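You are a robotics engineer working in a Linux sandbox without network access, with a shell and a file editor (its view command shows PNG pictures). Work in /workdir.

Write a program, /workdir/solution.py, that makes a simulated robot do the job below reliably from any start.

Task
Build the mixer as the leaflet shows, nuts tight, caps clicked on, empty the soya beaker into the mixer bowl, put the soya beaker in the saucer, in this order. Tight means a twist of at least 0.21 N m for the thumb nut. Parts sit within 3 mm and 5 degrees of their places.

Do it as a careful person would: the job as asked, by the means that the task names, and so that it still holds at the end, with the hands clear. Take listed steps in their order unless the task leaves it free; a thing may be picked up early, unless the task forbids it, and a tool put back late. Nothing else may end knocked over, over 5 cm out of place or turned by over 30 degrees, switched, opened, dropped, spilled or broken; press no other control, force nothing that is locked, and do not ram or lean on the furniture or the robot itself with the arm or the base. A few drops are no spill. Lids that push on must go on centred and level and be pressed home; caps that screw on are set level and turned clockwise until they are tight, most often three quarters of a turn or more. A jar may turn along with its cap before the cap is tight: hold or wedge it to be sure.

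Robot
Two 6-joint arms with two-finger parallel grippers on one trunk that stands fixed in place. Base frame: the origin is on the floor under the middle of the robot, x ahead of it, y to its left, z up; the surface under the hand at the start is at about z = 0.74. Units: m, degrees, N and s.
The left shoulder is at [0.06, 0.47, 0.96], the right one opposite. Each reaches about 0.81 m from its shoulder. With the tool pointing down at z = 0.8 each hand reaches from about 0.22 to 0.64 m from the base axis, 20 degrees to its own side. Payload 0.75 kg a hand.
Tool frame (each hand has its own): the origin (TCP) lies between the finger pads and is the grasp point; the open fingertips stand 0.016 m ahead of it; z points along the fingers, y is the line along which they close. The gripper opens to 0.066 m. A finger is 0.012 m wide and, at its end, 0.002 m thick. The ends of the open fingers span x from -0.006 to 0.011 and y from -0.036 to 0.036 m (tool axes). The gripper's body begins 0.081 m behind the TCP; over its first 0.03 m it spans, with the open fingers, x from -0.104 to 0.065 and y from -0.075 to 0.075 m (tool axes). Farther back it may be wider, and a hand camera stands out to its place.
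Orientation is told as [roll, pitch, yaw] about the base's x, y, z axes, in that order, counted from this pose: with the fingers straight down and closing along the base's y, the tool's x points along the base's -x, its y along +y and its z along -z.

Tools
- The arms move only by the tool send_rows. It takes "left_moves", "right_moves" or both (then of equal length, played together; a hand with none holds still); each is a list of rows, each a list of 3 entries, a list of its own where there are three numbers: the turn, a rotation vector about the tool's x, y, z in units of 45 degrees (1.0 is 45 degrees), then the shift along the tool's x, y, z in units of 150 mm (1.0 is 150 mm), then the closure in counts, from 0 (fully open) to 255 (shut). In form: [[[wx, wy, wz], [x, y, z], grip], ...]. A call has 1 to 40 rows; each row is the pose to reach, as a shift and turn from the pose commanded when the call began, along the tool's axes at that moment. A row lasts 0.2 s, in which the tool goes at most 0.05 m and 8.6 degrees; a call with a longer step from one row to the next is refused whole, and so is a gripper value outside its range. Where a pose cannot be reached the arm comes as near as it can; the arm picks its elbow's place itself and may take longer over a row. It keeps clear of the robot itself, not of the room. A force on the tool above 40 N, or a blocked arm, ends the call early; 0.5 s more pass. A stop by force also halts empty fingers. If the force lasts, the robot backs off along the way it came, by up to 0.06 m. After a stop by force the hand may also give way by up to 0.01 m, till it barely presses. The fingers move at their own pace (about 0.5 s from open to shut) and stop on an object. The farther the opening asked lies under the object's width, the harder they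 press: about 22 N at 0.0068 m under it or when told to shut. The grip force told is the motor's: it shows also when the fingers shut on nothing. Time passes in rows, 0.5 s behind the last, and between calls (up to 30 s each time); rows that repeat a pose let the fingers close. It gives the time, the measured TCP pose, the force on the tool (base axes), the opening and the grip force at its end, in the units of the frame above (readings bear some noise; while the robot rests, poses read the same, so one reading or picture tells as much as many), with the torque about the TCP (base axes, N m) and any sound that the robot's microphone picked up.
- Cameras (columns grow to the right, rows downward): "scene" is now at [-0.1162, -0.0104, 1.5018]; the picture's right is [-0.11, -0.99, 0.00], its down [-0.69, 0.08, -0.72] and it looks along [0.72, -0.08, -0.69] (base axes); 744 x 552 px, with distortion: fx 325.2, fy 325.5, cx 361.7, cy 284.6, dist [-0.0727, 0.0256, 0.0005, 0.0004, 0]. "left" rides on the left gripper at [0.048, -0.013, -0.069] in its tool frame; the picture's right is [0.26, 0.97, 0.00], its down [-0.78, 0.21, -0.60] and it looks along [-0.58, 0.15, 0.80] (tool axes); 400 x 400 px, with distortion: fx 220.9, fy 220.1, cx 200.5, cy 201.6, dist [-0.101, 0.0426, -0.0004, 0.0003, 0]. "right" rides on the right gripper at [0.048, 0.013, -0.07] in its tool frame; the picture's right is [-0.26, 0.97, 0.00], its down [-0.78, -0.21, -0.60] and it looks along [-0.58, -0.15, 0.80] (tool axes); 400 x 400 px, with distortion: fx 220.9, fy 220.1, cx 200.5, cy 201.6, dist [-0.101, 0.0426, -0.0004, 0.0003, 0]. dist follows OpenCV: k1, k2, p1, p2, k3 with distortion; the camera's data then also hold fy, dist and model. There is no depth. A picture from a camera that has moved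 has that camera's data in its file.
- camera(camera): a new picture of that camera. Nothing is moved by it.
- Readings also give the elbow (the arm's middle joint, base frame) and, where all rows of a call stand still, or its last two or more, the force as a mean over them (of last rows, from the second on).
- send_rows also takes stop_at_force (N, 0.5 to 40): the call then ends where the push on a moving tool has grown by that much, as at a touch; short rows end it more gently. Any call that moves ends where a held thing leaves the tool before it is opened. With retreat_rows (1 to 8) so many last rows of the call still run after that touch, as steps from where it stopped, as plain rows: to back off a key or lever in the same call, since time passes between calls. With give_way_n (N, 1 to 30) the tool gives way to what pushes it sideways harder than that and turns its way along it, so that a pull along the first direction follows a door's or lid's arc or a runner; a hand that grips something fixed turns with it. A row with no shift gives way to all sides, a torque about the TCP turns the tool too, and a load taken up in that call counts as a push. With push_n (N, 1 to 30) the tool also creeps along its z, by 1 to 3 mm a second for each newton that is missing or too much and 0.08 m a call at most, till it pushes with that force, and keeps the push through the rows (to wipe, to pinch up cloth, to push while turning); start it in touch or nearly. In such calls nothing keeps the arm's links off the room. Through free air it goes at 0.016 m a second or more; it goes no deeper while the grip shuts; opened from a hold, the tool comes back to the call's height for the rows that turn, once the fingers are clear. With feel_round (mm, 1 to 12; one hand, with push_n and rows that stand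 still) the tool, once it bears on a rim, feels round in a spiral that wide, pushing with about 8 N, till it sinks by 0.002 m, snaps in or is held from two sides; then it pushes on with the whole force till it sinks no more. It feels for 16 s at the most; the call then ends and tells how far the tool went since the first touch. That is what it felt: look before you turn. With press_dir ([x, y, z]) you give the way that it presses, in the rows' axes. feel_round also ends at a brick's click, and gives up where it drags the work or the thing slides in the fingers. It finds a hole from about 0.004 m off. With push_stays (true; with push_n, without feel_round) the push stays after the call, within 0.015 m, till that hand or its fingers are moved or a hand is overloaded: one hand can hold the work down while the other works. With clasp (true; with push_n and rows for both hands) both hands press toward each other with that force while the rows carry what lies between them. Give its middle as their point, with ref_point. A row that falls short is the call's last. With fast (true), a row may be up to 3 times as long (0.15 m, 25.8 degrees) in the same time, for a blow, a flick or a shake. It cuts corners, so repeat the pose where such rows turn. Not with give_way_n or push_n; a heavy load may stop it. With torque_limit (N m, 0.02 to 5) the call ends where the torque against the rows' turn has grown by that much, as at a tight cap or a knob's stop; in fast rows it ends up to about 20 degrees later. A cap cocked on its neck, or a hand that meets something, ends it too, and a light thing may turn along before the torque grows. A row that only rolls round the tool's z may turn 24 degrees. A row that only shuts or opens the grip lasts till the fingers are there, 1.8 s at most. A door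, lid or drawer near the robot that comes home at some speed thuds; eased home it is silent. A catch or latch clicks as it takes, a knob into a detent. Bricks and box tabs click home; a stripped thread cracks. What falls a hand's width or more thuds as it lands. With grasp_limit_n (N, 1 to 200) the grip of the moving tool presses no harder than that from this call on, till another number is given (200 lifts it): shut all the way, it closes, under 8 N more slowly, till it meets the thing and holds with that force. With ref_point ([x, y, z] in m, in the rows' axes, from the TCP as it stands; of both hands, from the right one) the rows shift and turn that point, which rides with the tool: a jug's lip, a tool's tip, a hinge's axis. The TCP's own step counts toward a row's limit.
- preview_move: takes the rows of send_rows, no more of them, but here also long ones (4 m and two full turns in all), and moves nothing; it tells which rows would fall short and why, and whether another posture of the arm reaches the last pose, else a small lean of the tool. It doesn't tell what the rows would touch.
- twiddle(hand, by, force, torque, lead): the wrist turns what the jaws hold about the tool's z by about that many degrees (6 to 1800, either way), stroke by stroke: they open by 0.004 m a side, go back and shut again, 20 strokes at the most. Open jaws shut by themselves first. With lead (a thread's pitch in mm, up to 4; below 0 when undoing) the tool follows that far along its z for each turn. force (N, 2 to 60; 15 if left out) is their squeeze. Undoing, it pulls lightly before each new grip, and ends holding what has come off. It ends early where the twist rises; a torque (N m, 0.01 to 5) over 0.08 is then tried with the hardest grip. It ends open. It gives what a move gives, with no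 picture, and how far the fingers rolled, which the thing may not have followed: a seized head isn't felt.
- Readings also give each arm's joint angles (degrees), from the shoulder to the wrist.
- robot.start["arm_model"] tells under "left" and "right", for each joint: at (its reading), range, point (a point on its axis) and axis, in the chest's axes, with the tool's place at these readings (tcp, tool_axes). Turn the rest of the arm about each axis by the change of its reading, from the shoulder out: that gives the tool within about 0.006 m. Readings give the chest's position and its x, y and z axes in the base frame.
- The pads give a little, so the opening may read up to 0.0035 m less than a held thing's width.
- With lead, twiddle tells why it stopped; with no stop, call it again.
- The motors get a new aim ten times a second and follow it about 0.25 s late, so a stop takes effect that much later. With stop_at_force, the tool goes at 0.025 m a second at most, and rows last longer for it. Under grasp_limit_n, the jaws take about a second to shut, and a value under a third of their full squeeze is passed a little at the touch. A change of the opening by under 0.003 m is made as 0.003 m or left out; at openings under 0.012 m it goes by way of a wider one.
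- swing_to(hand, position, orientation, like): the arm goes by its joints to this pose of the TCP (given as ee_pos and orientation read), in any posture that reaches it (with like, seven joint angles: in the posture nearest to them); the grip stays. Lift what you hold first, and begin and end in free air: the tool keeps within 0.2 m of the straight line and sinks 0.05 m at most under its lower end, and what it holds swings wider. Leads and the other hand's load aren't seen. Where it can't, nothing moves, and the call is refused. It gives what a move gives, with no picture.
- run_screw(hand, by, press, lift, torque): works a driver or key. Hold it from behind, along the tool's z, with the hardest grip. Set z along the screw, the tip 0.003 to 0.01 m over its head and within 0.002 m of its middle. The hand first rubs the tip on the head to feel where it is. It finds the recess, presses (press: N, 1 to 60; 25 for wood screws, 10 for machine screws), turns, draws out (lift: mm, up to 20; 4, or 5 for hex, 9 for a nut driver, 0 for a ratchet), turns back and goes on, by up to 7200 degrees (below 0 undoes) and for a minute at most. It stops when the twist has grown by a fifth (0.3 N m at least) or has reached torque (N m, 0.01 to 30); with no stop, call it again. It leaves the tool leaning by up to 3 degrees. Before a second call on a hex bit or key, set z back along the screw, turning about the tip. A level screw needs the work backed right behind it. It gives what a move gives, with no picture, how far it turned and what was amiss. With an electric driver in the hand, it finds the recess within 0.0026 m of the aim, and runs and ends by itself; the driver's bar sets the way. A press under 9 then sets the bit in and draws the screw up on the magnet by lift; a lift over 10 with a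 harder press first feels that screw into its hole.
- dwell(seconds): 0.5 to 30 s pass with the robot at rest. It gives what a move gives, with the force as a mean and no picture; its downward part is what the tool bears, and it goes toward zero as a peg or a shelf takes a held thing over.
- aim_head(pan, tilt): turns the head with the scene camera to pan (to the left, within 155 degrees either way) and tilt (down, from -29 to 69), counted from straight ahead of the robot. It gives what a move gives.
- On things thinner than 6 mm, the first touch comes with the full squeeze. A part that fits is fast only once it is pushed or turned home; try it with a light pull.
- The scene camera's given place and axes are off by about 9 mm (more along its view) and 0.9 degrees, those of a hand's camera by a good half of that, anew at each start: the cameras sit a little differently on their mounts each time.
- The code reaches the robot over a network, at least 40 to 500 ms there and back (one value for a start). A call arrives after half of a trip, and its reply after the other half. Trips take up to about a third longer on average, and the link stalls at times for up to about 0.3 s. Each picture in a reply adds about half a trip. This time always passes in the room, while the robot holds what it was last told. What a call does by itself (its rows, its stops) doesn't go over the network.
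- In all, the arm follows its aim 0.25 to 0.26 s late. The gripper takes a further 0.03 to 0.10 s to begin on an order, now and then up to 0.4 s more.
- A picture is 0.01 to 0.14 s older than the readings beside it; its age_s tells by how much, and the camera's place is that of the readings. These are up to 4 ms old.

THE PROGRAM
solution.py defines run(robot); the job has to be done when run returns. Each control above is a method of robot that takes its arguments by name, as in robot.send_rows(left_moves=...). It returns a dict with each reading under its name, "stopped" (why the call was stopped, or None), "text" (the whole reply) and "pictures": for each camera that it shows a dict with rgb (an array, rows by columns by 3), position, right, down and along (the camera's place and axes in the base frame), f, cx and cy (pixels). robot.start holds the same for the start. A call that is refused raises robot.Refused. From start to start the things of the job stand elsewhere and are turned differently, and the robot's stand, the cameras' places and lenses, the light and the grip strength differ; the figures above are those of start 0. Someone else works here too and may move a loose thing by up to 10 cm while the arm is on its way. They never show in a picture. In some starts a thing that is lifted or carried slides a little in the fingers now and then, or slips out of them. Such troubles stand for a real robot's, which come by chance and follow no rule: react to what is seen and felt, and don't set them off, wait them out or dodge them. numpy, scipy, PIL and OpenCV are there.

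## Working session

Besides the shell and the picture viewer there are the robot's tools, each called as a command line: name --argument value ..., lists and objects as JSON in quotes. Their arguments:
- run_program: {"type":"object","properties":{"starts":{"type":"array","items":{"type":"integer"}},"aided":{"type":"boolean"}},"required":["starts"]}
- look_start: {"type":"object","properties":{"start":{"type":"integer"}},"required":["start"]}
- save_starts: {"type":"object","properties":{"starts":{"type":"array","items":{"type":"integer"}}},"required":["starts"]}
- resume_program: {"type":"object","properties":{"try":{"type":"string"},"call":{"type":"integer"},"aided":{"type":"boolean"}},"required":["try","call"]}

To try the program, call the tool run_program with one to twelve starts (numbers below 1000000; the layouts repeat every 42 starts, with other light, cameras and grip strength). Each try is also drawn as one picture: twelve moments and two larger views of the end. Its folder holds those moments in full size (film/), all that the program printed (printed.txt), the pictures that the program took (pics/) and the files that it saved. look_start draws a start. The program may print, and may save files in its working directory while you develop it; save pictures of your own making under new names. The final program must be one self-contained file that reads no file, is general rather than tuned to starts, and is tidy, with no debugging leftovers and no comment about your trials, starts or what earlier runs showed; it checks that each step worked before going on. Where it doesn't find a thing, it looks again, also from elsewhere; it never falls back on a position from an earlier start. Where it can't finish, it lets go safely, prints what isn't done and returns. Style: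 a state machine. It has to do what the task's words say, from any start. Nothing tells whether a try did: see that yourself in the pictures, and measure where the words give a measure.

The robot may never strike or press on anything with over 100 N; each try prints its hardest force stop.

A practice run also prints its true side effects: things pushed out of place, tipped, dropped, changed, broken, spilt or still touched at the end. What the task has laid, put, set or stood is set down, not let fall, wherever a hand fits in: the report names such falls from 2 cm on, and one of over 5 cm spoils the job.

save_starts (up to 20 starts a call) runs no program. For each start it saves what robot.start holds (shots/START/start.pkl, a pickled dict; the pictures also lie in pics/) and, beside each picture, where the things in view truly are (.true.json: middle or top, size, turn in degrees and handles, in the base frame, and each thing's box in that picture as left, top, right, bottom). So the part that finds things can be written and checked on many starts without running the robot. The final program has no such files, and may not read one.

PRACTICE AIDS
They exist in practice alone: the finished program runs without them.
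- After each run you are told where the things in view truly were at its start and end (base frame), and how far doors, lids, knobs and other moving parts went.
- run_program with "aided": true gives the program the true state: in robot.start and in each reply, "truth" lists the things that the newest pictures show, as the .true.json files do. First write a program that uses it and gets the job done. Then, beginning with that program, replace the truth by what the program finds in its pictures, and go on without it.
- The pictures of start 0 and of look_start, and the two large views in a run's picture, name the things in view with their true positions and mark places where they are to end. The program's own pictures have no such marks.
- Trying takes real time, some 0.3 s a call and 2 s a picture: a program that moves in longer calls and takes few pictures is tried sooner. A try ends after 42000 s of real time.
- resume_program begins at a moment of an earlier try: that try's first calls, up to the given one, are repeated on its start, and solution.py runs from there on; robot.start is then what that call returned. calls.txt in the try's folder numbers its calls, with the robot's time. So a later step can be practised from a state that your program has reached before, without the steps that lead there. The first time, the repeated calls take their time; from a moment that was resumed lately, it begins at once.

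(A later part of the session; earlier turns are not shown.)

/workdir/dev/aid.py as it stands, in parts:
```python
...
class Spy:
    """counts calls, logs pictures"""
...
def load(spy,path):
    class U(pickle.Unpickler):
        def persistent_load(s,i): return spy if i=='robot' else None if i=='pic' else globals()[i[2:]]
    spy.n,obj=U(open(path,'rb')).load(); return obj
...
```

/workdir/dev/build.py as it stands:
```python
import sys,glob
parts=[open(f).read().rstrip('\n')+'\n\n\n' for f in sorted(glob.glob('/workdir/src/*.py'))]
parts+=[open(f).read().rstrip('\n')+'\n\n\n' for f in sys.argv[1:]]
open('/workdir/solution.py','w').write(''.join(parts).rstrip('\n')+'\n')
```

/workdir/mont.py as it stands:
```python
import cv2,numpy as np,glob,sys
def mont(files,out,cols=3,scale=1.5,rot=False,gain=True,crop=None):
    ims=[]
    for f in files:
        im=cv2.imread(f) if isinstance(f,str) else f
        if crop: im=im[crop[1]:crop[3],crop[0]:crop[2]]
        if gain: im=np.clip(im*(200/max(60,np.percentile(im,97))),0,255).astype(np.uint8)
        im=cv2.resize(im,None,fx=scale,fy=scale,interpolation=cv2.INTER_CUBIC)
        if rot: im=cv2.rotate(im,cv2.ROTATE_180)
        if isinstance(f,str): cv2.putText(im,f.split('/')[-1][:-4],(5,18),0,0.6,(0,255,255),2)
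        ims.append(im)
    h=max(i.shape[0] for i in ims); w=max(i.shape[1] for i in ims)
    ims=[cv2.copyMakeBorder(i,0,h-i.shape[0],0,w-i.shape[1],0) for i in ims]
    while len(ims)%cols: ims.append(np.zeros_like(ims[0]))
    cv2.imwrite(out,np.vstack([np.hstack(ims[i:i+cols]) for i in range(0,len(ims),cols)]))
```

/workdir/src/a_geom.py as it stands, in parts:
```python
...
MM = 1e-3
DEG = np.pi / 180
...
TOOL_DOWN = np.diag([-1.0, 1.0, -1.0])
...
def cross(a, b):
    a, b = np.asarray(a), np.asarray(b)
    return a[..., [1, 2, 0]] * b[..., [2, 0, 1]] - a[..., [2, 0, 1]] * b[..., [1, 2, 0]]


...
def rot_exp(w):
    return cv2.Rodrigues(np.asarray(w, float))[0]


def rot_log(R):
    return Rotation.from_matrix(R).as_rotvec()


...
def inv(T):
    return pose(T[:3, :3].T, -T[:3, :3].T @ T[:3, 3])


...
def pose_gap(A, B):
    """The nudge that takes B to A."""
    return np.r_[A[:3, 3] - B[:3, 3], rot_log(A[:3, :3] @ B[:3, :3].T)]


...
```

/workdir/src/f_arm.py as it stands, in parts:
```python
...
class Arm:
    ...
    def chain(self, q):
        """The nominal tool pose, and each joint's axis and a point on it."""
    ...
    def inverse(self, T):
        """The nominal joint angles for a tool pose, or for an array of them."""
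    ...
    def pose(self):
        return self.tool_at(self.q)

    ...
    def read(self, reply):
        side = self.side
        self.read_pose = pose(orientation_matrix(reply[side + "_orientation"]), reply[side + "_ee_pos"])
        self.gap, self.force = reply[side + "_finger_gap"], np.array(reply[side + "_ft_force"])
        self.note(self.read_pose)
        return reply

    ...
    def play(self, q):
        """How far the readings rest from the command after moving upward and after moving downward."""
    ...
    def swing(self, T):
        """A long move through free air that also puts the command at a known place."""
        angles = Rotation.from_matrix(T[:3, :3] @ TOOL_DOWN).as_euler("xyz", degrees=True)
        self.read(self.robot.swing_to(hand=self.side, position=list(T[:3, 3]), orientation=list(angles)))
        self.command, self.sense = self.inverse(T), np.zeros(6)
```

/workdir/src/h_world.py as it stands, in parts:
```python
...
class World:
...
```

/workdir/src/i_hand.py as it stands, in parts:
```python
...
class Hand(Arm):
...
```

```bash
cd /workdir; cat > t21.py <<'EOF'
exec(open('dev/lib.py').read())
np.set_printoptions(precision=2,suppress=True,linewidth=200,formatter={'float':lambda x:f'{x:6.2f}'})
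class R: start=pickle.load(open('shots/1/start.pkl','rb'))
a=Hand(R,World(),'right')
L=pickle.load(open('runs/023_start1/log.pkl','rb'))
K=np.r_[[1e3]*3,[57.3]*3]
def tool(A,B):
    D=inv(B)@A; return np.r_[D[:3,3],rot_log(D[:3,:3])]*K
for b in map(int,sys.argv[1:]):
    seg=L[b*19:b*19+19]; print(seg[0][:3],'cmd step base',pose_gap(a.chain(seg[5][4])[0],a.chain(seg[4][4])[0])*K,'tool',tool(a.chain(seg[5][4])[0],a.chain(seg[4][4])[0]))
    for i in range(1,17):
        A,B=a.chain(seg[i][5])[0],a.chain(seg[i-1][5])[0]
        print(pose_gap(A,B)*K,tool(A,B))
EOF
python t21.py 1 3 9 8
```

```text
(0.04, 4, -1) cmd step base [  0.16  -0.41   0.08  -0.02  -0.06  -0.00] tool [  0.05  -0.43  -0.10   0.05  -0.04  -0.01]
[  0.00  -0.10   0.10   0.00  -0.00   0.00] [  0.04  -0.09  -0.11  -0.00  -0.00  -0.00]
[ -0.10  -0.10   0.20  -0.00   0.00   0.00] [  0.11  -0.03  -0.22  -0.00   0.00  -0.00]
[ -0.10   0.00   0.00  -0.00   0.00   0.00] [  0.09   0.05  -0.01   0.00   0.00   0.00]
[  1.00  -1.00  -0.60  -0.11  -0.41  -0.04] [ -0.30  -1.37   0.62   0.30  -0.30  -0.00]
[ -0.10  -0.10   0.00  -0.00   0.00   0.00] [  0.14  -0.04  -0.02   0.00   0.00  -0.00]
[  0.00  -0.30   0.20   0.05  -0.09   0.00] [  0.12  -0.26  -0.22  -0.00  -0.10  -0.00]
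[  0.20  -0.30  -0.10   0.00  -0.00  -0.00] [ -0.01  -0.36   0.10   0.00  -0.00   0.00]
[  0.30  -0.60   0.40  -0.17  -0.10  -0.03] [ -0.02  -0.67  -0.41   0.20   0.00   0.00]
[ -0.10  -0.10   0.10   0.00  -0.00  -0.00] [  0.12  -0.04  -0.12  -0.00  -0.00   0.00]
[  0.00  -0.10   0.20   0.00  -0.00   0.00] [  0.02  -0.09  -0.21   0.00  -0.00  -0.00]
[ -0.10   0.10   0.50   0.05  -0.09  -0.00] [ -0.03   0.14  -0.50   0.00  -0.10  -0.00]
[  0.40  -1.20   0.20  -0.09  -0.05  -0.01] [  0.22  -1.24  -0.24   0.10   0.00  -0.00]
[ -0.10  -0.20   0.00  -0.00   0.00   0.00] [  0.18  -0.12  -0.02  -0.00   0.00  -0.00]
[  0.20  -0.70   0.10  -0.17  -0.10  -0.03] [  0.16  -0.71  -0.12   0.20   0.00   0.00]
[ -0.10   0.00  -0.00  -0.00   0.00   0.00] [  0.09   0.05  -0.01  -0.00   0.00  -0.00]
[ -0.10  -0.20   0.00   0.00  -0.00  -0.00] [  0.18  -0.12  -0.02   0.00  -0.00   0.00]
(0.12, 4, -1) cmd step base [  0.51  -1.21   0.25  -0.05  -0.18  -0.00] tool [  0.12  -1.30  -0.30   0.13  -0.13  -0.02]
[  0.70  -1.20   0.10   0.10  -0.17   0.00] [ -0.03  -1.38  -0.15  -0.00  -0.20  -0.01]
[  1.20  -2.50   0.80  -0.25  -0.37  -0.04] [  0.10  -2.74  -0.91   0.40  -0.20  -0.01]
[  0.50   0.40   0.30   0.15  -0.26  -0.00] [ -0.66   0.11  -0.23   0.00  -0.30  -0.01]
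[  0.80  -2.20   0.10  -0.00   0.00  -0.00] [  0.37  -2.30  -0.21  -0.00   0.00   0.00]
[  0.60  -1.10  -0.20  -0.26  -0.15   0.07] [  0.04  -1.26   0.16   0.29   0.00  -0.10]
[  0.70  -0.40   1.50   0.20  -0.35  -0.00] [ -0.58  -0.66  -1.46  -0.00  -0.40  -0.01]
[  1.00  -2.20  -0.30  -0.35  -0.20  -0.05] [  0.25  -2.41   0.22   0.40   0.00   0.00]
[ -0.10  -0.20  -0.00   0.00  -0.00   0.00] [  0.18  -0.12  -0.02  -0.00  -0.00  -0.00]
[  0.50  -1.90   0.90   0.10  -0.17   0.00] [  0.39  -1.88  -0.98  -0.00  -0.20  -0.00]
[  0.80  -1.60  -0.20  -0.21  -0.23  -0.04] [  0.12  -1.79   0.16   0.30  -0.10  -0.00]
[ -0.10  -0.10   0.00   0.00  -0.00  -0.00] [  0.14  -0.04  -0.02   0.00  -0.00   0.00]
[  1.20  -2.20   0.40  -0.09  -0.05  -0.01] [ -0.01  -2.50  -0.43   0.10  -0.00  -0.00]
[  0.10  -0.90   0.40   0.09  -0.76   0.36] [  0.31  -0.83  -0.45   0.25  -0.70  -0.40]
[ -0.40  -0.50   0.20  -0.05   0.09  -0.00] [  0.56  -0.23  -0.28  -0.00   0.10   0.00]
[  0.40  -0.90   0.20  -0.17  -0.10  -0.03] [  0.08  -0.98  -0.22   0.20   0.00  -0.00]
[ -0.00  -0.10   0.10   0.00  -0.00   0.00] [  0.04  -0.09  -0.11   0.00  -0.00  -0.00]
(0.12, 4, 1) cmd step base [ -0.43   1.23  -0.26   0.07   0.17  -0.00] tool [ -0.20   1.29   0.26  -0.14   0.11   0.03]
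[ -1.10   1.30  -1.10   0.00   0.58  -0.04] [  0.50   1.72   0.95  -0.28   0.50   0.08]
[ -0.10   0.80  -0.00   0.00   0.00   0.10] [ -0.31   0.74   0.03  -0.02  -0.00  -0.10]
[ -0.60   1.30   0.00   0.34   0.20  -0.03] [ -0.14   1.43  -0.03  -0.38   0.00   0.10]
[ -0.30   2.30  -1.10   0.03   0.14   0.12] [ -0.68   2.18   1.18  -0.12   0.10  -0.10]
[ -0.30   1.00   0.20   0.00  -0.00  -0.10] [ -0.28   1.01  -0.18   0.02   0.00   0.10]
[ -0.40   0.30   0.10  -0.05   0.09  -0.00] [  0.17   0.46  -0.15  -0.00   0.10  -0.00]
[ -0.00   0.20   0.10  -0.00   0.00   0.00] [ -0.12   0.17  -0.09  -0.00   0.00  -0.00]
[ -1.70   2.90  -1.20   0.50   0.52   0.03] [  0.23   3.40   1.08  -0.68   0.20   0.09]
[ -0.30   0.00  -0.10  -0.10   0.17   0.00] [  0.27   0.15   0.05  -0.00   0.20  -0.00]
[  0.10   0.70   0.20   0.00   0.00  -0.10] [ -0.47   0.55  -0.13   0.02   0.00   0.10]
[ -0.20   1.90  -1.30  -0.10   0.17   0.10] [ -0.54   1.77   1.38  -0.02   0.20  -0.10]
[ -1.90   2.40   0.30   0.14   0.54  -0.03] [  0.38   3.02  -0.42  -0.38   0.40   0.09]
[  1.40   0.90  -0.20   0.00  -0.00   0.10] [ -1.61   0.08   0.47  -0.02  -0.00  -0.10]
[ -0.90   1.60   0.10   0.26   0.15  -0.05] [ -0.04   1.83  -0.11  -0.28   0.00   0.10]
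[ -0.70   1.00   0.20   0.04   0.14   0.12] [  0.07   1.21  -0.22  -0.12   0.10  -0.10]
[  0.20   0.20   0.20   0.00  -0.00  -0.00] [ -0.30   0.07  -0.15  -0.00  -0.00   0.00]
(0.12, 1, -1) cmd step base [  0.38  -1.23   0.25  -0.08  -0.17  -0.00] tool [  0.23  -1.26  -0.25   0.15  -0.11  -0.03]
[  0.50  -1.00   0.00  -0.08  -0.05   0.08] [  0.07  -1.12   0.02   0.08  -0.00  -0.10]
[  0.60  -1.10   0.20   0.00   0.00  -0.00] [  0.00  -1.26  -0.16  -0.00   0.00   0.00]
[  1.30  -0.70   0.80  -0.22  -0.59  -0.00] [ -0.91  -1.28  -0.59   0.48  -0.40  -0.08]
[ -0.00  -1.30   0.70   0.05  -0.09   0.00] [  0.50  -1.15  -0.77  -0.00  -0.10   0.00]
[  0.70  -1.80   0.20  -0.08  -0.05  -0.02] [  0.27  -1.92  -0.18   0.10   0.00  -0.00]
[ -0.10  -0.40   0.40  -0.03  -0.14  -0.02] [  0.20  -0.31  -0.44   0.10  -0.10   0.00]
[  1.00  -2.10   0.30  -0.08  -0.05  -0.02] [  0.14  -2.33  -0.23   0.10  -0.00   0.00]
[  0.90  -1.60   0.10  -0.17  -0.68  -0.01] [  0.02  -1.84  -0.02   0.48  -0.50  -0.07]
[  0.40  -0.80   0.20  -0.08  -0.05  -0.02] [  0.02  -0.90  -0.16   0.10  -0.00   0.00]
[  0.80  -2.10   0.70   0.05  -0.09   0.00] [  0.22  -2.26  -0.63   0.00  -0.10   0.01]
[ -0.60  -0.70   0.10  -0.07  -0.27  -0.04] [  0.83  -0.31  -0.27   0.20  -0.20   0.01]
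[  0.50  -1.10   0.60  -0.03  -0.14  -0.02] [ -0.00  -1.24  -0.54   0.10  -0.10   0.01]
[  0.20  -2.10  -0.80  -0.08  -0.05  -0.12] [  1.06  -1.87   0.70   0.12   0.01   0.10]
[  0.30  -0.90   0.10   0.05  -0.09   0.10] [  0.17  -0.93  -0.08  -0.02  -0.11  -0.09]
[  0.10  -1.70   0.30  -0.08  -0.05  -0.02] [  0.69  -1.54  -0.37   0.10   0.00  -0.00]
[ -0.10  -0.20  -0.10   0.00  -0.00   0.00] [  0.21  -0.12   0.06   0.00  -0.00  -0.00]
```

```bash
cd /workdir; cat > t22.py <<'EOF'
exec(open('dev/lib.py').read())
np.set_printoptions(precision=2,suppress=True,linewidth=200,formatter={'float':lambda x:f'{x:6.2f}'})
class R: start=pickle.load(open('shots/1/start.pkl','rb'))
a=Hand(R,World(),'right')
L=pickle.load(open('runs/023_start1/log.pkl','rb'))
def coords(T): return np.r_[T[:3,3]*1e3,Rotation.from_matrix(T[:3,:3]@TOOL_DOWN).as_euler('xyz',degrees=True),rot_log(T[:3,:3]@TOOL_DOWN)/DEG]
C=[];N=[];CJ=[];NJ=[]
for b in range(12):
    seg=L[b*19:b*19+16]; c=np.array([x[4] for x in seg]); q=np.array([x[5] for x in seg]); m=(q-c).mean(0)
    for ci,qi in zip(c,q):
        A,B=coords(a.chain(ci)[0]),coords(a.chain(qi-m)[0]); C.append(np.r_[A,ci/DEG]); N.append(np.r_[B-A,(qi-m-ci)/DEG])
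C=np.array(C);N=np.array(N)
for k,name in enumerate('x y z r p y rx ry rz q1 q2 q3 q4 q5 q6'.split()):
    f=np.linspace(0.15,2.5,20000) if k<3 else np.linspace(0.5,8,20000)
    P=np.abs(np.exp(2j*np.pi*f[:,None]*C[:,k])@N[:,k])/np.sqrt((N[:,k]**2).sum()); i=P.argmax()
    print(name,'period %.4f power %.1f'%(1/f[i],P[i]),'sd %.2f'%N[:,k].std())
EOF
python t22.py
```

```text
x period 1.6128 power 2.6 sd 0.48
y period 0.4540 power 2.8 sd 0.56
z period 0.8475 power 3.3 sd 0.44
r period 0.2023 power 2.7 sd 0.13
p period 0.6394 power 2.7 sd 0.14
y period 0.2386 power 2.7 sd 0.10
rx period 0.4968 power 2.4 sd 0.11
ry period 0.7069 power 2.6 sd 0.15
rz period 0.1670 power 1.9 sd 0.10
q1 period 0.6274 power 2.6 sd 0.10
q2 period 0.6663 power 2.4 sd 0.12
q3 period 0.1276 power 2.4 sd 0.16
q4 period 0.1668 power 2.2 sd 0.13
q5 period 0.7011 power 2.2 sd 0.16
q6 period 0.6185 power 3.2 sd 0.13
```

```bash
cd /workdir; cat > dev/x5.py <<'EOF'
@guarded
def run(robot):
    spy=Spy(robot); W=World(); R=Hand(spy,W,'right')
    q0=np.radians([30,5,85,0,80,0]); T=R.chain(q0)[0]; R.swing(T); log=[]
    def go(d,n=1):
        nonlocal T
        rows=[[list(d[3:]*(i+1)/n/45),list(d[:3]*(i+1)/n/150),0] for i in range(n)]
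        r=R.read(spy.send_rows(right_moves=rows)); T=T@pose(rot_exp(d[3:]*DEG),d[:3]*MM); return r
    for ax,s,big,N in((5,.05,2,30),(5,.2,0,20),(1,.2,8,30),(1,.6,0,20),(2,.2,25,30),(3,.05,3,30),(4,.05,3,30),(0,.2,25,30)):
        e=np.eye(6)[ax]
        if big: go(e*big,3)
        for k in range(N):
            r=go(e*s); log.append((ax,s,k,T.copy(),R.read_pose.copy(),r['t'],r['right_joint angles']))
    pickle.dump(log,open('log.pkl','wb'))
EOF
python dev/build.py dev/aid.py dev/x5.py
cat > t23.py <<'EOF'
exec(open('dev/lib.py').read())
np.set_printoptions(precision=2,suppress=True,linewidth=250,formatter={'float':lambda x:f'{x:.1f}'})
L=pickle.load(open(f'runs/{sys.argv[1]}/log.pkl','rb'))
K=np.r_[[1e3]*3,[57.3]*3]
def tool(A,B):
    D=inv(B)@A; return np.r_[D[:3,3],rot_log(D[:3,:3])]*K
for key,seg in itertools.groupby(L,lambda x:x[:2]):
    seg=list(seg); D=np.array([tool(b[4],a[4]) for a,b in zip(seg,seg[1:])]); print(key)
    for k in range(6):
        if k==key[0] or np.abs(D[:,k]).max()>(.35 if k<3 else .15): print('  ',k,D[:,k])
EOF
```

```text
(no output)
```

run_program --starts '[1]'

```text
start 1: the program ran to its end; ended at 179 s after 227 calls; force stops 0; side effects: none; picture: runs/024_start1/film.png
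truly, at the start (base frame, m): mixer stand middle [0.44, -0.045, 0.808], turned -90.0 degrees; mixer bowl middle [0.573, 0.257, 0.776], turned 89.0 degrees; mixer paddle middle [0.53, -0.303, 0.807], turned 82.0 degrees; mixer bridge middle [0.264, -0.048, 0.745], turned -90.0 degrees; long sleeve middle [0.319, -0.241, 0.795], turned -94.0 degrees; long sleeve middle [0.314, -0.301, 0.795], turned -94.0 degrees; shaft bush middle [0.443, -0.451, 0.75], turned 144.0 degrees; mixer crank middle [0.286, -0.558, 0.757], turned 137.0 degrees; thumb nut middle [0.316, -0.392, 0.755], turned -27.0 degrees; thumb nut middle [0.531, -0.506, 0.747], turned 65.0 degrees; shaft cap middle [0.329, -0.099, 0.748], turned 1.0 degrees; crank cap middle [0.416, -0.391, 0.751], turned 17.0 degrees; soya beaker middle [0.316, 0.16, 0.783], turned 166.0 degrees; saucer top [0.297, 0.333, 0.744], turned 33.0 degrees; saucer middle [0.297, 0.333, 0.746], turned 33.0 degrees; peg board middle [0.285, -0.314, 0.753], turned -94.0 degrees
truly, at the end (base frame, m): mixer stand middle [0.44, -0.045, 0.808], turned -90.0 degrees; mixer bowl middle [0.573, 0.257, 0.776], turned 89.0 degrees; mixer paddle middle [0.53, -0.303, 0.807], turned 82.0 degrees; mixer bridge middle [0.264, -0.048, 0.745], turned -90.0 degrees; long sleeve middle [0.319, -0.241, 0.795], turned -94.0 degrees; long sleeve middle [0.314, -0.301, 0.795], turned -94.0 degrees; shaft bush middle [0.443, -0.451, 0.75], turned 144.0 degrees; mixer crank middle [0.286, -0.558, 0.757], turned 137.0 degrees; thumb nut middle [0.316, -0.392, 0.755], turned -27.0 degrees; thumb nut middle [0.531, -0.506, 0.747], turned 65.0 degrees; shaft cap middle [0.329, -0.099, 0.748], turned 1.0 degrees; crank cap middle [0.416, -0.391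, 0.751], turned 17.0 degrees; soya beaker middle [0.316, 0.16, 0.783], turned 166.0 degrees; saucer top [0.297, 0.333, 0.744], turned 33.0 degrees; peg board middle [0.285, -0.314, 0.753], turned -94.0 degrees; saucer middle [0.297, 0.333, 0.746], turned 33.0 degrees
```

```bash
cd /workdir; python t23.py 024_start1
```

```text
(5, 0.05)
   0 [0.0 0.1 0.1 -0.2 0.1 0.0 0.7 0.1 -0.1 -0.1 -0.1 -0.1 0.0 0.0 -0.2 -0.0 0.1 0.0 0.1 0.0 -0.1 0.1 -0.0 -0.0 -0.0 -0.0 0.0 0.0 -0.1]
   4 [0.0 0.0 0.0 0.0 0.0 -0.0 0.2 -0.0 0.0 -0.1 0.0 0.0 -0.0 -0.1 0.0 0.0 0.0 0.0 0.0 -0.0 0.0 0.0 -0.1 0.0 0.0 0.0 0.0 0.0 -0.0]
   5 [0.0 0.0 0.0 0.0 0.0 0.4 0.0 0.1 0.0 -0.0 0.0 -0.1 0.5 -0.0 0.0 0.0 0.0 0.0 0.0 0.4 0.0 0.0 -0.0 0.0 0.0 0.0 0.0 0.0 0.4]
(5, 0.2)
   0 [0.0 -0.0 -0.0 -0.1 0.1 0.0 0.0 -0.1 0.0 0.1 -0.0 0.1 -0.2 0.1 0.7 -0.0 -1.4 0.1 0.0]
   1 [-0.1 0.2 -0.2 0.1 0.0 0.0 0.0 -0.0 0.0 0.0 0.0 0.0 0.0 0.0 -0.3 0.0 0.9 0.1 -0.1]
   3 [-0.0 0.0 0.1 0.0 0.0 0.1 0.0 0.1 0.0 -0.1 0.0 0.0 -0.0 0.0 0.0 0.0 -0.3 0.0 -0.1]
   4 [-0.0 0.0 -0.0 0.0 0.0 -0.0 0.0 -0.1 0.0 -0.0 0.0 0.1 -0.1 0.0 0.2 -0.0 -0.4 -0.0 -0.0]
   5 [0.4 0.0 0.5 0.0 0.0 0.4 0.0 0.4 0.0 0.2 0.0 0.3 0.5 0.0 0.3 0.1 0.2 0.2 0.1]
(1, 0.2)
   0 [-0.1 0.2 -0.2 -0.1 0.1 0.2 -0.1 0.0 -0.2 -0.0 0.4 -0.0 -0.1 -0.0 -0.0 0.0 -0.1 -0.2 -0.1 0.0 -0.1 0.0 0.0 0.1 0.2 0.0 0.1 0.0 -0.1]
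   1 [0.1 -0.0 0.1 0.2 0.5 0.1 0.1 0.0 0.1 0.0 1.8 0.0 0.1 0.0 0.1 0.1 0.1 0.1 0.2 0.0 0.1 0.0 0.9 0.1 0.6 -0.0 0.0 0.0 -0.0]
(1, 0.6)
   1 [1.2 0.4 0.7 1.0 0.8 0.0 0.8 0.9 -0.0 0.1 0.6 1.1 0.4 0.6 1.2 0.9 0.8 0.1 1.0]
(2, 0.2)
   2 [0.3 1.4 0.2 0.1 0.2 0.1 0.4 0.3 0.2 0.3 0.2 0.1 0.1 0.2 0.3 0.1 0.3 0.2 -0.0 0.2 0.3 0.3 0.2 0.3 0.2 0.2 0.2 0.2 -0.0]
   4 [0.0 0.2 0.0 0.0 0.0 0.0 0.1 0.0 0.0 0.0 -0.1 0.0 0.1 0.0 -0.0 0.0 -0.1 0.1 -0.0 -0.1 0.0 0.1 -0.1 0.0 0.1 0.0 0.0 -0.1 0.1]
(3, 0.05)
   0 [-0.2 -0.1 -0.1 -0.1 -0.1 0.1 -0.3 -0.0 0.0 -0.1 0.0 -0.1 -0.1 0.0 -0.0 0.0 0.1 -0.0 0.0 -0.1 0.1 0.1 0.0 -0.1 -0.5 0.0 0.0 0.0 -0.0]
   1 [0.1 -0.0 0.1 -0.0 -0.0 -0.2 -0.2 -0.0 0.0 0.1 0.0 0.1 -0.0 0.0 0.1 0.0 0.1 0.1 0.0 0.4 -0.1 0.1 0.0 -0.0 0.0 0.0 0.0 0.0 0.1]
   3 [0.0 0.0 0.0 0.0 0.0 0.0 0.6 -0.0 0.0 0.0 0.0 0.0 0.0 0.0 0.0 0.0 0.0 0.0 0.0 0.6 0.0 0.0 0.0 0.0 0.0 0.0 0.0 0.1 0.0]
   4 [0.0 0.0 0.0 0.0 -0.1 0.0 -0.1 -0.0 0.0 0.0 0.0 0.0 0.0 0.0 0.0 0.0 0.0 0.0 0.0 -0.2 0.0 0.0 0.0 0.0 0.0 0.0 0.1 -0.0 0.0]
   5 [0.0 0.0 0.0 0.0 0.0 0.0 -0.1 -0.1 0.0 0.0 0.0 0.0 0.0 0.0 0.0 0.0 0.0 0.0 0.0 0.4 0.0 0.0 0.0 0.0 0.0 0.0 -0.0 -0.0 0.0]
(4, 0.05)
   0 [-0.2 -0.2 -0.1 -0.0 -0.1 0.3 -0.1 -0.1 -0.1 0.0 0.0 0.0 -0.1 -0.0 -0.1 -0.0 -0.0 -0.0 -0.0 1.1 -0.1 -0.2 -0.1 -0.1 -0.3 0.0 -0.1 -0.1 -0.1]
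   2 [-0.2 -0.1 -0.1 0.1 0.0 1.0 -0.1 -0.1 -0.1 0.0 0.1 0.0 0.1 -0.1 0.0 -0.1 -0.0 -0.1 -0.1 -0.1 -0.1 -0.2 -0.1 -0.1 -0.3 0.0 0.0 0.0 0.0]
   3 [0.0 0.0 0.0 0.0 0.0 0.2 0.0 0.0 0.0 0.0 0.0 0.0 0.0 0.0 0.0 0.0 0.0 0.0 0.0 -0.1 0.0 0.0 0.0 0.0 -0.0 0.0 0.0 0.0 0.0]
   4 [0.0 0.0 0.0 0.0 -0.1 0.8 0.0 0.0 0.0 0.0 0.0 0.0 0.0 0.0 0.0 0.0 0.0 0.0 0.0 0.5 0.0 0.0 0.0 0.0 -0.1 0.0 0.0 0.0 0.0]
(0, 0.2)
   0 [0.2 0.3 0.2 0.1 0.2 0.1 -0.0 0.8 0.1 0.2 0.1 1.1 0.2 -0.1 0.1 0.3 0.0 0.0 0.1 0.9 0.1 0.1 0.1 0.1 0.1 0.2 0.1 0.3 0.5]
   1 [0.1 -0.1 -0.1 0.0 0.1 -0.1 0.3 -0.4 -0.1 -0.0 0.0 -0.2 -0.0 -0.0 0.0 0.0 0.0 0.0 -0.1 -0.3 -0.0 -0.1 0.0 0.0 -0.1 0.1 0.0 0.7 -0.1]
   2 [0.1 -0.1 -0.2 0.1 -0.0 -0.5 0.1 -0.2 -0.0 0.1 -0.0 -0.3 -0.0 0.0 0.1 0.7 0.1 0.1 -0.0 -0.3 0.1 -0.0 -0.0 -0.0 -0.2 -0.0 -0.0 0.1 0.4]
```

```bash
cd /workdir; cat > t22.py <<'EOF'
exec(open('dev/lib.py').read())
np.set_printoptions(precision=2,suppress=True,linewidth=200,formatter={'float':lambda x:f'{x:6.2f}'})
class R: start=pickle.load(open('shots/1/start.pkl','rb'))
a=Hand(R,World(),'right')
L=pickle.load(open('runs/023_start1/log.pkl','rb'))
K=np.r_[[1e3]*3,[1/DEG]*3]
def tool(A,B):
    D=inv(B)@A; return np.r_[D[:3,3],rot_log(D[:3,:3])]*K
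def base(A,B): return pose_gap(A,B)*K
for name,fn in(('tool',tool),('base',base)):
    segs=[]
    for b in range(12):
        seg=L[b*19:b*19+16]; c=np.array([x[4] for x in seg]); q=np.array([x[5] for x in seg]); m=(q-c).mean(0)
        Tc=[a.chain(x)[0] for x in c]; N=np.array([fn(a.chain(x-m)[0],T) for x,T in zip(q,Tc)])
        cum=np.cumsum([np.zeros(6)]+[fn(B,A) for A,B in zip(Tc,Tc[1:])],axis=0); segs.append((cum,N))
    for k in range(6):
        f=np.linspace(0.3,2.5,500) if k<3 else np.linspace(0.9,6,500)
        P=sum(np.abs(np.exp(2j*np.pi*f[:,None]*c[:,k])@N[:,k])**2/(N[:,k]**2).sum() for c,N in segs)/12
        i=np.argsort(-np.where((P>np.roll(P,1))&(P>np.roll(P,-1)),P,0))[:3]
        print(name,k,'periods',1/f[i],'power',P[i])
segs=[]
for b in range(12):
    seg=L[b*19:b*19+16]; c=np.array([x[4] for x in seg])/DEG; q=np.array([x[5] for x in seg])/DEG; segs.append((c,q-c-(q-c).mean(0)))
for k in range(6):
    f=np.linspace(0.9,6,500)
    P=sum(np.abs(np.exp(2j*np.pi*f[:,None]*c[:,k])@N[:,k])**2/(N[:,k]**2).sum() for c,N in segs)/12
    i=np.argsort(-np.where((P>np.roll(P,1))&(P>np.roll(P,-1)),P,0))[:3]
    print('joint',k,'periods',1/f[i],'power',P[i])
L=pickle.load(open('runs/024_start1/log.pkl','rb'))
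for key,seg in itertools.groupby(L,lambda x:x[:2]):
    seg=list(seg)
    if key in((3,.05),(4,.05),(1,.2),(0,.2)):
        q=np.array([a.inverse(x[4]) for x in seg])/DEG; c=np.array([a.inverse(x[3]) for x in seg])/DEG; print(key,'dc',c[1]-c[0])
        for i in range(1,len(q)):
            if np.abs(q[i]-q[i-1]).max()>.12: print('  ',i,q[i]-q[i-1],'lag before',q[i-1]-c[i-1])
EOF
python t22.py
```

```text
tool 0 periods [  1.57   1.15   1.41] power [  2.73   2.65   2.63]
tool 1 periods [  0.41   0.47   0.62] power [  2.17   2.11   1.77]
tool 2 periods [  1.21   1.53   1.73] power [  2.70   2.20   2.03]
tool 3 periods [  0.76   1.11   0.90] power [  2.27   2.04   1.90]
tool 4 periods [  0.61   0.67   0.46] power [  2.59   2.45   2.44]
tool 5 periods [  0.18   0.45   0.17] power [  3.49   2.07   3.41]
base 0 periods [  0.96   3.29   2.22] power [  1.69   1.64   1.63]
base 1 periods [  3.33   1.18   0.45] power [  2.20   2.07   1.95]
base 2 periods [  0.93   0.84   1.04] power [  2.29   2.22   2.10]
base 3 periods [  0.39   0.45   0.32] power [  2.62   2.20   2.17]
base 4 periods [  0.74   0.65   0.60] power [  2.89   2.50   2.25]
base 5 periods [  0.17   0.41   0.17] power [  0.93   0.80   0.90]
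joint 0 periods [  0.87   0.33   0.64] power [  2.62   1.99   1.80]
joint 1 periods [  0.55   0.37   0.43] power [  1.98   1.71   1.70]
joint 2 periods [  0.55   0.61   0.69] power [  2.56   2.29   2.23]
joint 3 periods [  0.83   0.61   1.03] power [  2.24   2.13   1.97]
joint 4 periods [  0.55   0.62   0.49] power [  2.97   2.58   2.56]
joint 5 periods [  0.84   0.33   0.37] power [  3.27   1.72   1.38]
(1, 0.2) dc [  0.03   0.01  -0.01  -0.01   0.00   0.03]
   11 [  0.26  -0.01   0.06  -0.04  -0.04   0.27] lag before [ -0.36   1.00   0.31   0.29   0.19  -0.48]
   23 [  0.14  -0.05   0.06  -0.04  -0.11   0.14] lag before [ -0.33   0.93   0.30   0.28   0.17  -0.45]
   25 [  0.08   0.05  -0.08   0.00   0.12   0.09] lag before [ -0.23   0.86   0.38   0.25   0.05  -0.35]
(3, 0.05) dc [  0.02   0.01  -0.01  -0.05   0.02   0.04]
   7 [  0.26   0.06  -0.09  -0.65   0.09   0.32] lag before [ -0.29   0.35   0.47   0.49  -0.01  -0.39]
   20 [  0.35   0.00   0.01  -0.66  -0.02   0.91] lag before [ -0.30   0.37   0.43   0.55  -0.13  -0.61]
   25 [ -0.01   0.08  -0.13   0.00   0.05  -0.01] lag before [ -0.07   0.34   0.53   0.15  -0.27   0.12]
   27 [ -0.01   0.06  -0.10   0.03   0.13  -0.03] lag before [ -0.13   0.41   0.43   0.26  -0.27   0.03]
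(4, 0.05) dc [ -0.01   0.03  -0.05   0.01   0.06  -0.01]
   6 [ -0.02   0.52  -0.57   0.01   0.87  -0.07] lag before [  0.10   0.02   0.96   0.00  -0.64   0.26]
   20 [ -0.03   0.12  -0.21   0.23   0.54  -0.10] lag before [  0.15   0.18   0.83  -0.17  -0.53   0.30]
(0, 0.2) dc [  0.01  -0.04   0.05  -0.00  -0.01   0.01]
   8 [ -0.03  -0.18   0.20   0.00  -0.02  -0.03] lag before [ -0.08   2.35  -0.66   0.02   0.60  -0.05]
   12 [  0.02  -0.23   0.26  -0.00  -0.04   0.02] lag before [ -0.13   2.24  -0.54   0.02   0.58  -0.10]
   14 [  0.00  -0.05   0.07  -0.02  -0.13  -0.09] lag before [ -0.14   2.10  -0.41   0.05   0.68  -0.12]
   17 [  0.01  -0.06   0.10  -0.03  -0.14   0.03] lag before [ -0.15   2.19  -0.37   0.05   0.55  -0.23]
   20 [ -0.01  -0.18   0.18   0.00  -0.00  -0.01] lag before [ -0.17   2.21  -0.37   0.03   0.43  -0.23]
   28 [  0.10  -0.01   0.05  -0.01  -0.03   0.21] lag before [ -0.20   2.16  -0.40   0.03   0.50  -0.27]
```

```bash
cd /workdir; cat > dev/x5.py <<'EOF'
@guarded
def run(robot):
    spy=Spy(robot); W=World(); R=Hand(spy,W,'right')
    q0=np.radians([30,5,85,0,80,0]); T=R.chain(q0)[0]; R.swing(T); log=[]
    def go(d,n=1):
        nonlocal T
        rows=[[list(d[3:]*(i+1)/n/45),list(d[:3]*(i+1)/n/150),0] for i in range(n)]
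        r=R.read(spy.send_rows(right_moves=rows+rows[-1:])); T=T@pose(rot_exp(d[3:]*DEG),d[:3]*MM); return r
    for ax,s,N in((5,1.23,16),(5,-2.3,12),(3,1.05,12),(3,-2.45,10),(3,1.75,8),(4,1.05,10),(4,-2.45,8),(4,1.75,6),(1,1.7,16),(1,-4.1,12),(2,1.7,16),(2,4.1,10),(0,4.1,12),(0,-2.9,14)):
        e=np.eye(6)[ax]
        for k in range(N):
            r=go(e*s); log.append((ax,s,k,T.copy(),R.read_pose.copy(),r['t'],r['right_joint angles']))
    pickle.dump(log,open('log.pkl','wb'))
EOF
python dev/build.py dev/aid.py dev/x5.py
```

```text
(no output)
```

run_program --starts '[1]'

```text
start 1: the program ran to its end; ended at 160 s after 163 calls; force stops 0; side effects: none; picture: runs/025_start1/film.png
truly, at the start (base frame, m): mixer stand middle [0.44, -0.045, 0.808], turned -90.0 degrees; mixer bowl middle [0.573, 0.257, 0.776], turned 89.0 degrees; mixer paddle middle [0.53, -0.303, 0.807], turned 82.0 degrees; mixer bridge middle [0.264, -0.048, 0.745], turned -90.0 degrees; long sleeve middle [0.319, -0.241, 0.795], turned -94.0 degrees; long sleeve middle [0.314, -0.301, 0.795], turned -94.0 degrees; shaft bush middle [0.443, -0.451, 0.75], turned 144.0 degrees; mixer crank middle [0.286, -0.558, 0.757], turned 137.0 degrees; thumb nut middle [0.316, -0.392, 0.755], turned -27.0 degrees; thumb nut middle [0.531, -0.506, 0.747], turned 65.0 degrees; shaft cap middle [0.329, -0.099, 0.748], turned 1.0 degrees; crank cap middle [0.416, -0.391, 0.751], turned 17.0 degrees; soya beaker middle [0.316, 0.16, 0.783], turned 166.0 degrees; saucer top [0.297, 0.333, 0.744], turned 33.0 degrees; saucer middle [0.297, 0.333, 0.746], turned 33.0 degrees; peg board middle [0.285, -0.314, 0.753], turned -94.0 degrees
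truly, at the end (base frame, m): mixer stand middle [0.44, -0.045, 0.808], turned -90.0 degrees; mixer bowl middle [0.573, 0.257, 0.776], turned 89.0 degrees; mixer paddle middle [0.53, -0.303, 0.807], turned 82.0 degrees; mixer bridge middle [0.264, -0.048, 0.745], turned -90.0 degrees; long sleeve middle [0.319, -0.241, 0.795], turned -94.0 degrees; long sleeve middle [0.314, -0.301, 0.795], turned -94.0 degrees; shaft bush middle [0.443, -0.451, 0.75], turned 144.0 degrees; mixer crank middle [0.286, -0.558, 0.757], turned 137.0 degrees; thumb nut middle [0.316, -0.392, 0.755], turned -27.0 degrees; thumb nut middle [0.531, -0.506, 0.747], turned 65.0 degrees; shaft cap middle [0.329, -0.099, 0.748], turned 1.0 degrees; crank cap middle [0.416, -0.391, 0.751], turned 17.0 degrees; soya beaker middle [0.316, 0.16, 0.783], turned 166.0 degrees; saucer top [0.297, 0.333, 0.744], turned 33.0 degrees; peg board middle [0.285, -0.314, 0.753], turned -94.0 degrees; saucer middle [0.297, 0.333, 0.746], turned 33.0 degrees
```

```bash
cd /workdir; python t23.py 025_start1
```

```text
(5, 1.23)
   0 [0.1 0.1 0.1 -0.1 0.0 0.3 0.2 0.0 0.4 -0.5 0.1 0.0 0.1 -0.0 -0.1]
   1 [-0.3 -0.0 -0.4 0.0 -0.3 0.2 0.3 -0.1 -0.2 0.2 0.0 -0.1 0.1 -0.5 0.3]
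   2 [-0.0 -0.1 -0.1 0.0 -0.1 0.2 -0.0 -0.1 -0.2 -0.1 -0.1 -0.1 -0.4 -0.3 -0.2]
   3 [-0.0 0.1 -0.0 0.1 0.1 -0.1 -0.0 -0.1 0.1 -0.0 -0.1 -0.0 -0.0 0.2 -0.1]
   5 [1.2 1.3 1.2 1.4 1.1 1.3 0.7 1.8 1.1 1.5 0.8 1.4 1.4 1.6 0.8]
(5, -2.3)
   0 [0.5 0.6 -0.1 -0.0 0.0 0.0 0.5 -0.1 -0.1 -0.1 -0.0]
   1 [0.0 0.1 0.1 -0.6 0.4 0.4 -0.1 -0.4 0.4 0.4 -1.0]
   2 [0.0 0.5 -0.1 -0.2 -0.2 0.0 -0.2 -0.1 -0.2 -0.2 0.1]
   3 [-0.0 -0.0 -0.0 0.2 -0.2 -0.0 -0.0 0.3 -0.1 -0.2 0.2]
   4 [0.1 0.1 -0.1 -0.0 0.0 -0.1 0.2 -0.1 -0.0 -0.0 -0.0]
   5 [-2.5 -2.3 -2.2 -2.5 -2.4 -2.3 -2.2 -2.4 -2.4 -2.1 -2.5]
(3, 1.05)
   0 [-1.5 -0.1 0.7 -0.2 0.1 -0.2 -0.3 -0.3 -0.1 0.4 0.6]
   1 [-0.7 0.6 -0.6 1.2 -0.4 1.0 -0.2 0.4 -0.6 0.1 0.1]
   2 [0.1 -0.0 0.9 0.7 -0.4 0.0 -0.8 -0.5 -0.4 0.5 0.3]
   3 [1.2 1.2 0.7 1.2 0.9 1.2 1.0 1.2 0.8 1.3 0.9]
   4 [-0.3 0.1 0.1 0.0 0.1 -0.0 -0.0 -0.0 -0.0 0.1 0.1]
   5 [-0.1 0.2 -0.1 0.3 -0.2 -0.1 -0.0 -0.1 0.3 -0.1 -0.1]
(3, -2.45)
   0 [0.9 -0.0 -0.6 -0.1 0.8 0.3 -0.5 0.4 -0.5]
   1 [0.4 -0.7 -0.1 0.4 0.1 -0.6 0.5 -0.4 0.5]
   2 [0.9 -0.7 -2.2 -0.0 -1.3 -2.5 -3.4 -0.5 0.1]
   3 [-2.2 -2.5 -2.5 -2.2 -2.4 -2.7 -2.3 -2.4 -2.5]
   4 [0.1 -0.1 -0.3 -0.2 -0.1 -0.3 -0.4 0.1 -0.1]
   5 [0.3 0.0 -0.1 -0.2 0.4 -0.2 -0.1 0.1 -0.0]
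(3, 1.75)
   0 [-0.5 -1.6 0.6 -0.4 0.2 0.2 -0.3]
   1 [-0.8 0.4 -0.7 -0.1 0.2 0.3 0.0]
   2 [0.8 1.7 0.6 1.4 2.2 2.0 -0.5]
   3 [1.5 1.8 1.7 1.8 2.0 1.6 1.8]
   4 [0.2 -0.1 0.4 0.2 0.2 0.2 -0.1]
   5 [0.2 0.2 -0.3 0.3 -0.3 0.2 0.2]
(4, 1.05)
   0 [0.5 0.6 0.0 -0.1 -0.2 -0.4 0.8 -0.6 -0.2]
   1 [-0.7 0.2 0.0 0.4 -0.1 0.6 -0.0 -0.7 -0.0]
   2 [-5.8 -2.5 0.0 -0.0 -0.2 -0.2 -0.3 -0.2 -0.1]
   3 [0.0 0.0 -0.1 0.2 -0.1 0.1 -0.1 0.1 -0.1]
   4 [0.3 0.9 0.8 1.2 0.8 1.2 1.0 1.0 0.9]
   5 [0.1 0.0 -0.0 -0.2 0.1 -0.2 0.0 0.0 -0.1]
(4, -2.45)
   0 [-0.5 0.5 -0.2 0.1 -0.2 0.4 0.3]
   1 [0.3 -0.6 0.2 -0.2 -0.0 0.8 -0.5]
   2 [3.1 -1.1 0.3 0.1 0.2 -0.7 -0.3]
   3 [0.2 -0.1 0.1 -0.0 -0.2 0.0 -0.0]
   4 [-2.2 -2.5 -2.3 -2.5 -2.6 -2.3 -2.6]
   5 [-0.1 0.1 0.0 0.1 -0.2 0.1 0.1]
(4, 1.75)
   0 [-0.5 -0.1 -0.1 -0.3 0.0]
   1 [-0.3 0.0 -0.1 -1.2 0.2]
   2 [-5.7 0.2 -0.9 0.7 0.2]
   3 [-0.1 0.2 -0.1 0.0 -0.1]
   4 [0.8 2.0 1.4 1.9 1.7]
   5 [0.0 -0.2 0.0 -0.0 -0.0]
(1, 1.7)
   0 [-0.7 -0.6 -0.2 -0.5 -0.4 -0.1 -0.3 -0.1 -0.3 0.0 -0.0 -0.0 0.1 -0.1 0.4]
   1 [2.7 1.9 1.7 2.2 2.1 0.7 1.9 1.2 1.7 1.1 2.5 1.5 2.0 1.3 2.3]
   2 [0.2 -0.7 -0.2 -0.2 0.0 -0.1 0.3 -0.1 0.0 0.1 -0.0 -0.1 -0.1 0.9 0.3]
(1, -4.1)
   0 [0.4 0.4 0.7 0.4 0.4 0.3 -1.0 -0.2 0.2 0.4 0.3]
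   1 [-4.1 -4.4 -4.0 -4.5 -3.6 -4.8 -4.9 -2.7 -4.0 -4.9 -3.6]
   2 [0.2 0.4 0.0 0.1 0.1 -0.0 -1.6 -0.2 0.1 -0.7 0.4]
   4 [0.1 -0.0 0.0 0.0 0.0 0.0 -0.2 -0.1 0.1 0.1 0.0]
(2, 1.7)
   0 [-0.8 -0.9 -0.2 0.1 -0.1 -0.3 -0.2 -0.0 0.1 0.5 -0.3 -0.3 0.1 0.5 -0.4]
   1 [-0.6 -0.0 0.2 -0.2 0.0 -0.0 -0.5 0.0 -0.1 -0.6 0.2 -0.2 -0.0 0.3 0.0]
   2 [-0.1 1.8 1.0 1.7 0.4 1.9 2.0 1.3 2.0 2.0 2.4 1.5 2.0 2.2 1.3]
   4 [-0.3 -0.1 -0.1 0.1 0.0 -0.1 0.0 0.0 0.0 0.1 -0.1 0.0 0.1 0.0 0.0]
(2, 4.1)
   0 [-0.7 0.5 0.1 -0.4 0.2 -0.0 0.8 -0.9 0.5]
   1 [-0.0 0.1 -0.1 0.3 0.5 -0.4 0.0 -0.7 -0.6]
   2 [3.0 4.5 4.3 2.9 4.9 4.4 4.1 4.0 4.0]
(0, 4.1)
   0 [4.0 4.0 4.1 4.5 4.0 3.9 4.6 3.5 3.8 4.9 3.0]
   1 [0.1 -0.2 1.0 0.6 -0.0 -0.2 0.5 -0.3 0.6 0.0 -0.6]
   2 [4.3 3.7 -0.6 -0.0 -0.5 -0.4 0.8 -0.3 -0.6 0.6 0.2]
   4 [0.7 0.4 0.0 0.0 0.0 0.0 0.0 -0.1 0.0 -0.0 0.0]
(0, -2.9)
   0 [-1.5 -2.7 -4.0 -3.5 -1.6 -3.3 -3.2 -2.9 -2.6 -3.6 -2.1 -2.6 -3.3]
   1 [-0.0 0.3 -0.4 -0.0 -0.0 -0.7 0.5 -0.4 0.6 -0.1 -0.2 -0.3 0.5]
   2 [-1.7 -2.9 -3.3 0.6 0.7 -0.7 0.7 -0.2 0.6 -0.7 -0.0 0.6 -0.5]
   4 [-0.4 -0.4 -0.5 0.1 0.0 -0.1 0.0 0.0 0.1 0.0 0.0 0.0 0.0]
```

```bash
cd /workdir; cat > t24.py <<'EOF'
exec(open('dev/lib.py').read())
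np.set_printoptions(precision=2,suppress=True,linewidth=200,formatter={'float':lambda x:f'{x:6.2f}'})
class R: start=pickle.load(open('shots/1/start.pkl','rb'))
a=Hand(R,World(),'right')
L=pickle.load(open('runs/023_start1/log.pkl','rb'))
TAU=[];LAG=[]
for s,n,sg,k,c,q,t,f in L:
    T,ax,pt=a.chain(q); TAU.append(cross(ax,T[:3,3]-pt)@f); LAG.append(q-c)
TAU=np.array(TAU);LAG=np.array(LAG); sg=np.array([x[2] for x in L])
for j in range(6):
    p=np.polyfit(TAU[:,j],LAG[:,j],1); print(j,'tau +/-',TAU[sg>0,j].mean().round(2),TAU[sg<0,j].mean().round(2),'sd',TAU[sg>0,j].std().round(2),'lag',(LAG[sg>0,j].mean()/DEG).round(2),(LAG[sg<0,j].mean()/DEG).round(2),'kp',(1/p[0]).round(1),'resid',((LAG[:,j]-np.polyval(p,TAU[:,j])).std()/DEG).round(3))
# fits of the play model over logged runs
for run in('020_start1','020_start8','021_start1','021_start7'):
    S=pickle.load(open(f'runs/{run}/servo.pkl','rb')) if os.path.exists(f'runs/{run}/servo.pkl') else []
    A={s:Hand(R,World(),s) for s in('left','right')}; C={s:x.home for s,x in A.items()}; rows={s:[] for s in A}
    for e in S:
        x=A[e['side']]; T0=C[e['side']]; T1=T0@inv(x.chain(e['c0'])[0])@x.chain(e['cmds'][-1])[0]; C[e['side']]=T1
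        if e['stopped']: C[e['side']]=x.chain(e['q1'])[0]; continue
        c1=x.inverse(T1); lo,hi=x.play(e['q1']); p=np.vstack([e['q0'],e['path']]); last=p[-1]-p[max(0,len(p)-5)]
        if not e['contact']: rows[e['side']].append((last/DEG,(e['q1']-c1-(lo+hi)/2)/DEG,(hi-lo)/2/DEG))
    for s,r in rows.items():
        if not r: continue
        d,l,h=map(np.array,zip(*r)); print(run,s)
        for sgn in(1,-1): m=d*sgn>.7; print('   ',sgn,'mean',np.array([(l+sgn*h)[m[:,j],j].mean() for j in range(6)]),'sd',np.array([(l+sgn*h)[m[:,j],j].std() for j in range(6)]),m.sum(0))
EOF
python t24.py 2>&1 | grep -v Warn
```

```text
0 tau +/- -0.12 0.25 sd 0.23 lag -0.15 0.02 kp 482.6 resid 0.153
1 tau +/- 0.83 -0.25 sd 0.6 lag 0.22 2.02 kp -77.9 resid 0.688
2 tau +/- 2.8 -2.77 sd 1.16 lag 0.63 -0.17 kp 443.4 resid 0.244
3 tau +/- -0.08 0.09 sd 0.12 lag -0.28 0.07 kp 60.3 resid 0.192
4 tau +/- 1.68 -1.93 sd 0.58 lag -0.11 0.38 kp -464.5 resid 0.194
5 tau +/- -0.0 0.0 sd 0.0 lag -0.15 0.12 kp 0.0 resid 0.222
021_start1 left
    1 mean [ -0.10  -0.10  -0.10  -0.06  -0.12   0.09] sd [  0.16   0.31   0.18   0.03   0.25   0.12] [3 7 4 3 4 5]
    -1 mean [  0.04   0.12   0.46   0.00   0.00  -0.06] sd [  0.11   0.53   0.13   0.04   0.28   0.17] [3 4 3 3 5 6]
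021_start1 right
    1 mean [  0.13   0.00   0.05  -0.04  -0.12   0.07] sd [  0.07   0.09   0.39   0.10   0.17   0.22] [ 5 12 21  2  8 12]
    -1 mean [ -0.14  -0.08   0.15  -0.14  -0.11   0.02] sd [  0.19   0.55   0.33   0.11   0.30   0.20] [ 7 11  9  7 20  8]
021_start7 left
    1 mean [  0.14  -0.07   0.23  -0.13  -0.16  -0.08] sd [  0.26   0.20   0.40   0.12   0.31   0.10] [2 7 7 3 4 5]
    -1 mean [  0.07   0.07   0.06   0.02   0.11   0.28] sd [  0.14   0.31   0.31   0.06   0.23   0.13] [4 4 4 2 6 3]
021_start7 right
    1 mean [  0.10  -0.03  -0.14   0.00   0.04  -0.25] sd [  0.08   0.32   0.43   0.07   0.36   0.19] [4 7 7 2 7 3]
    -1 mean [ -0.05  -0.04   0.10   0.04   0.05   0.10] sd [  0.14   0.65   0.46   0.15   0.39   0.25] [3 5 6 3 7 8]
```

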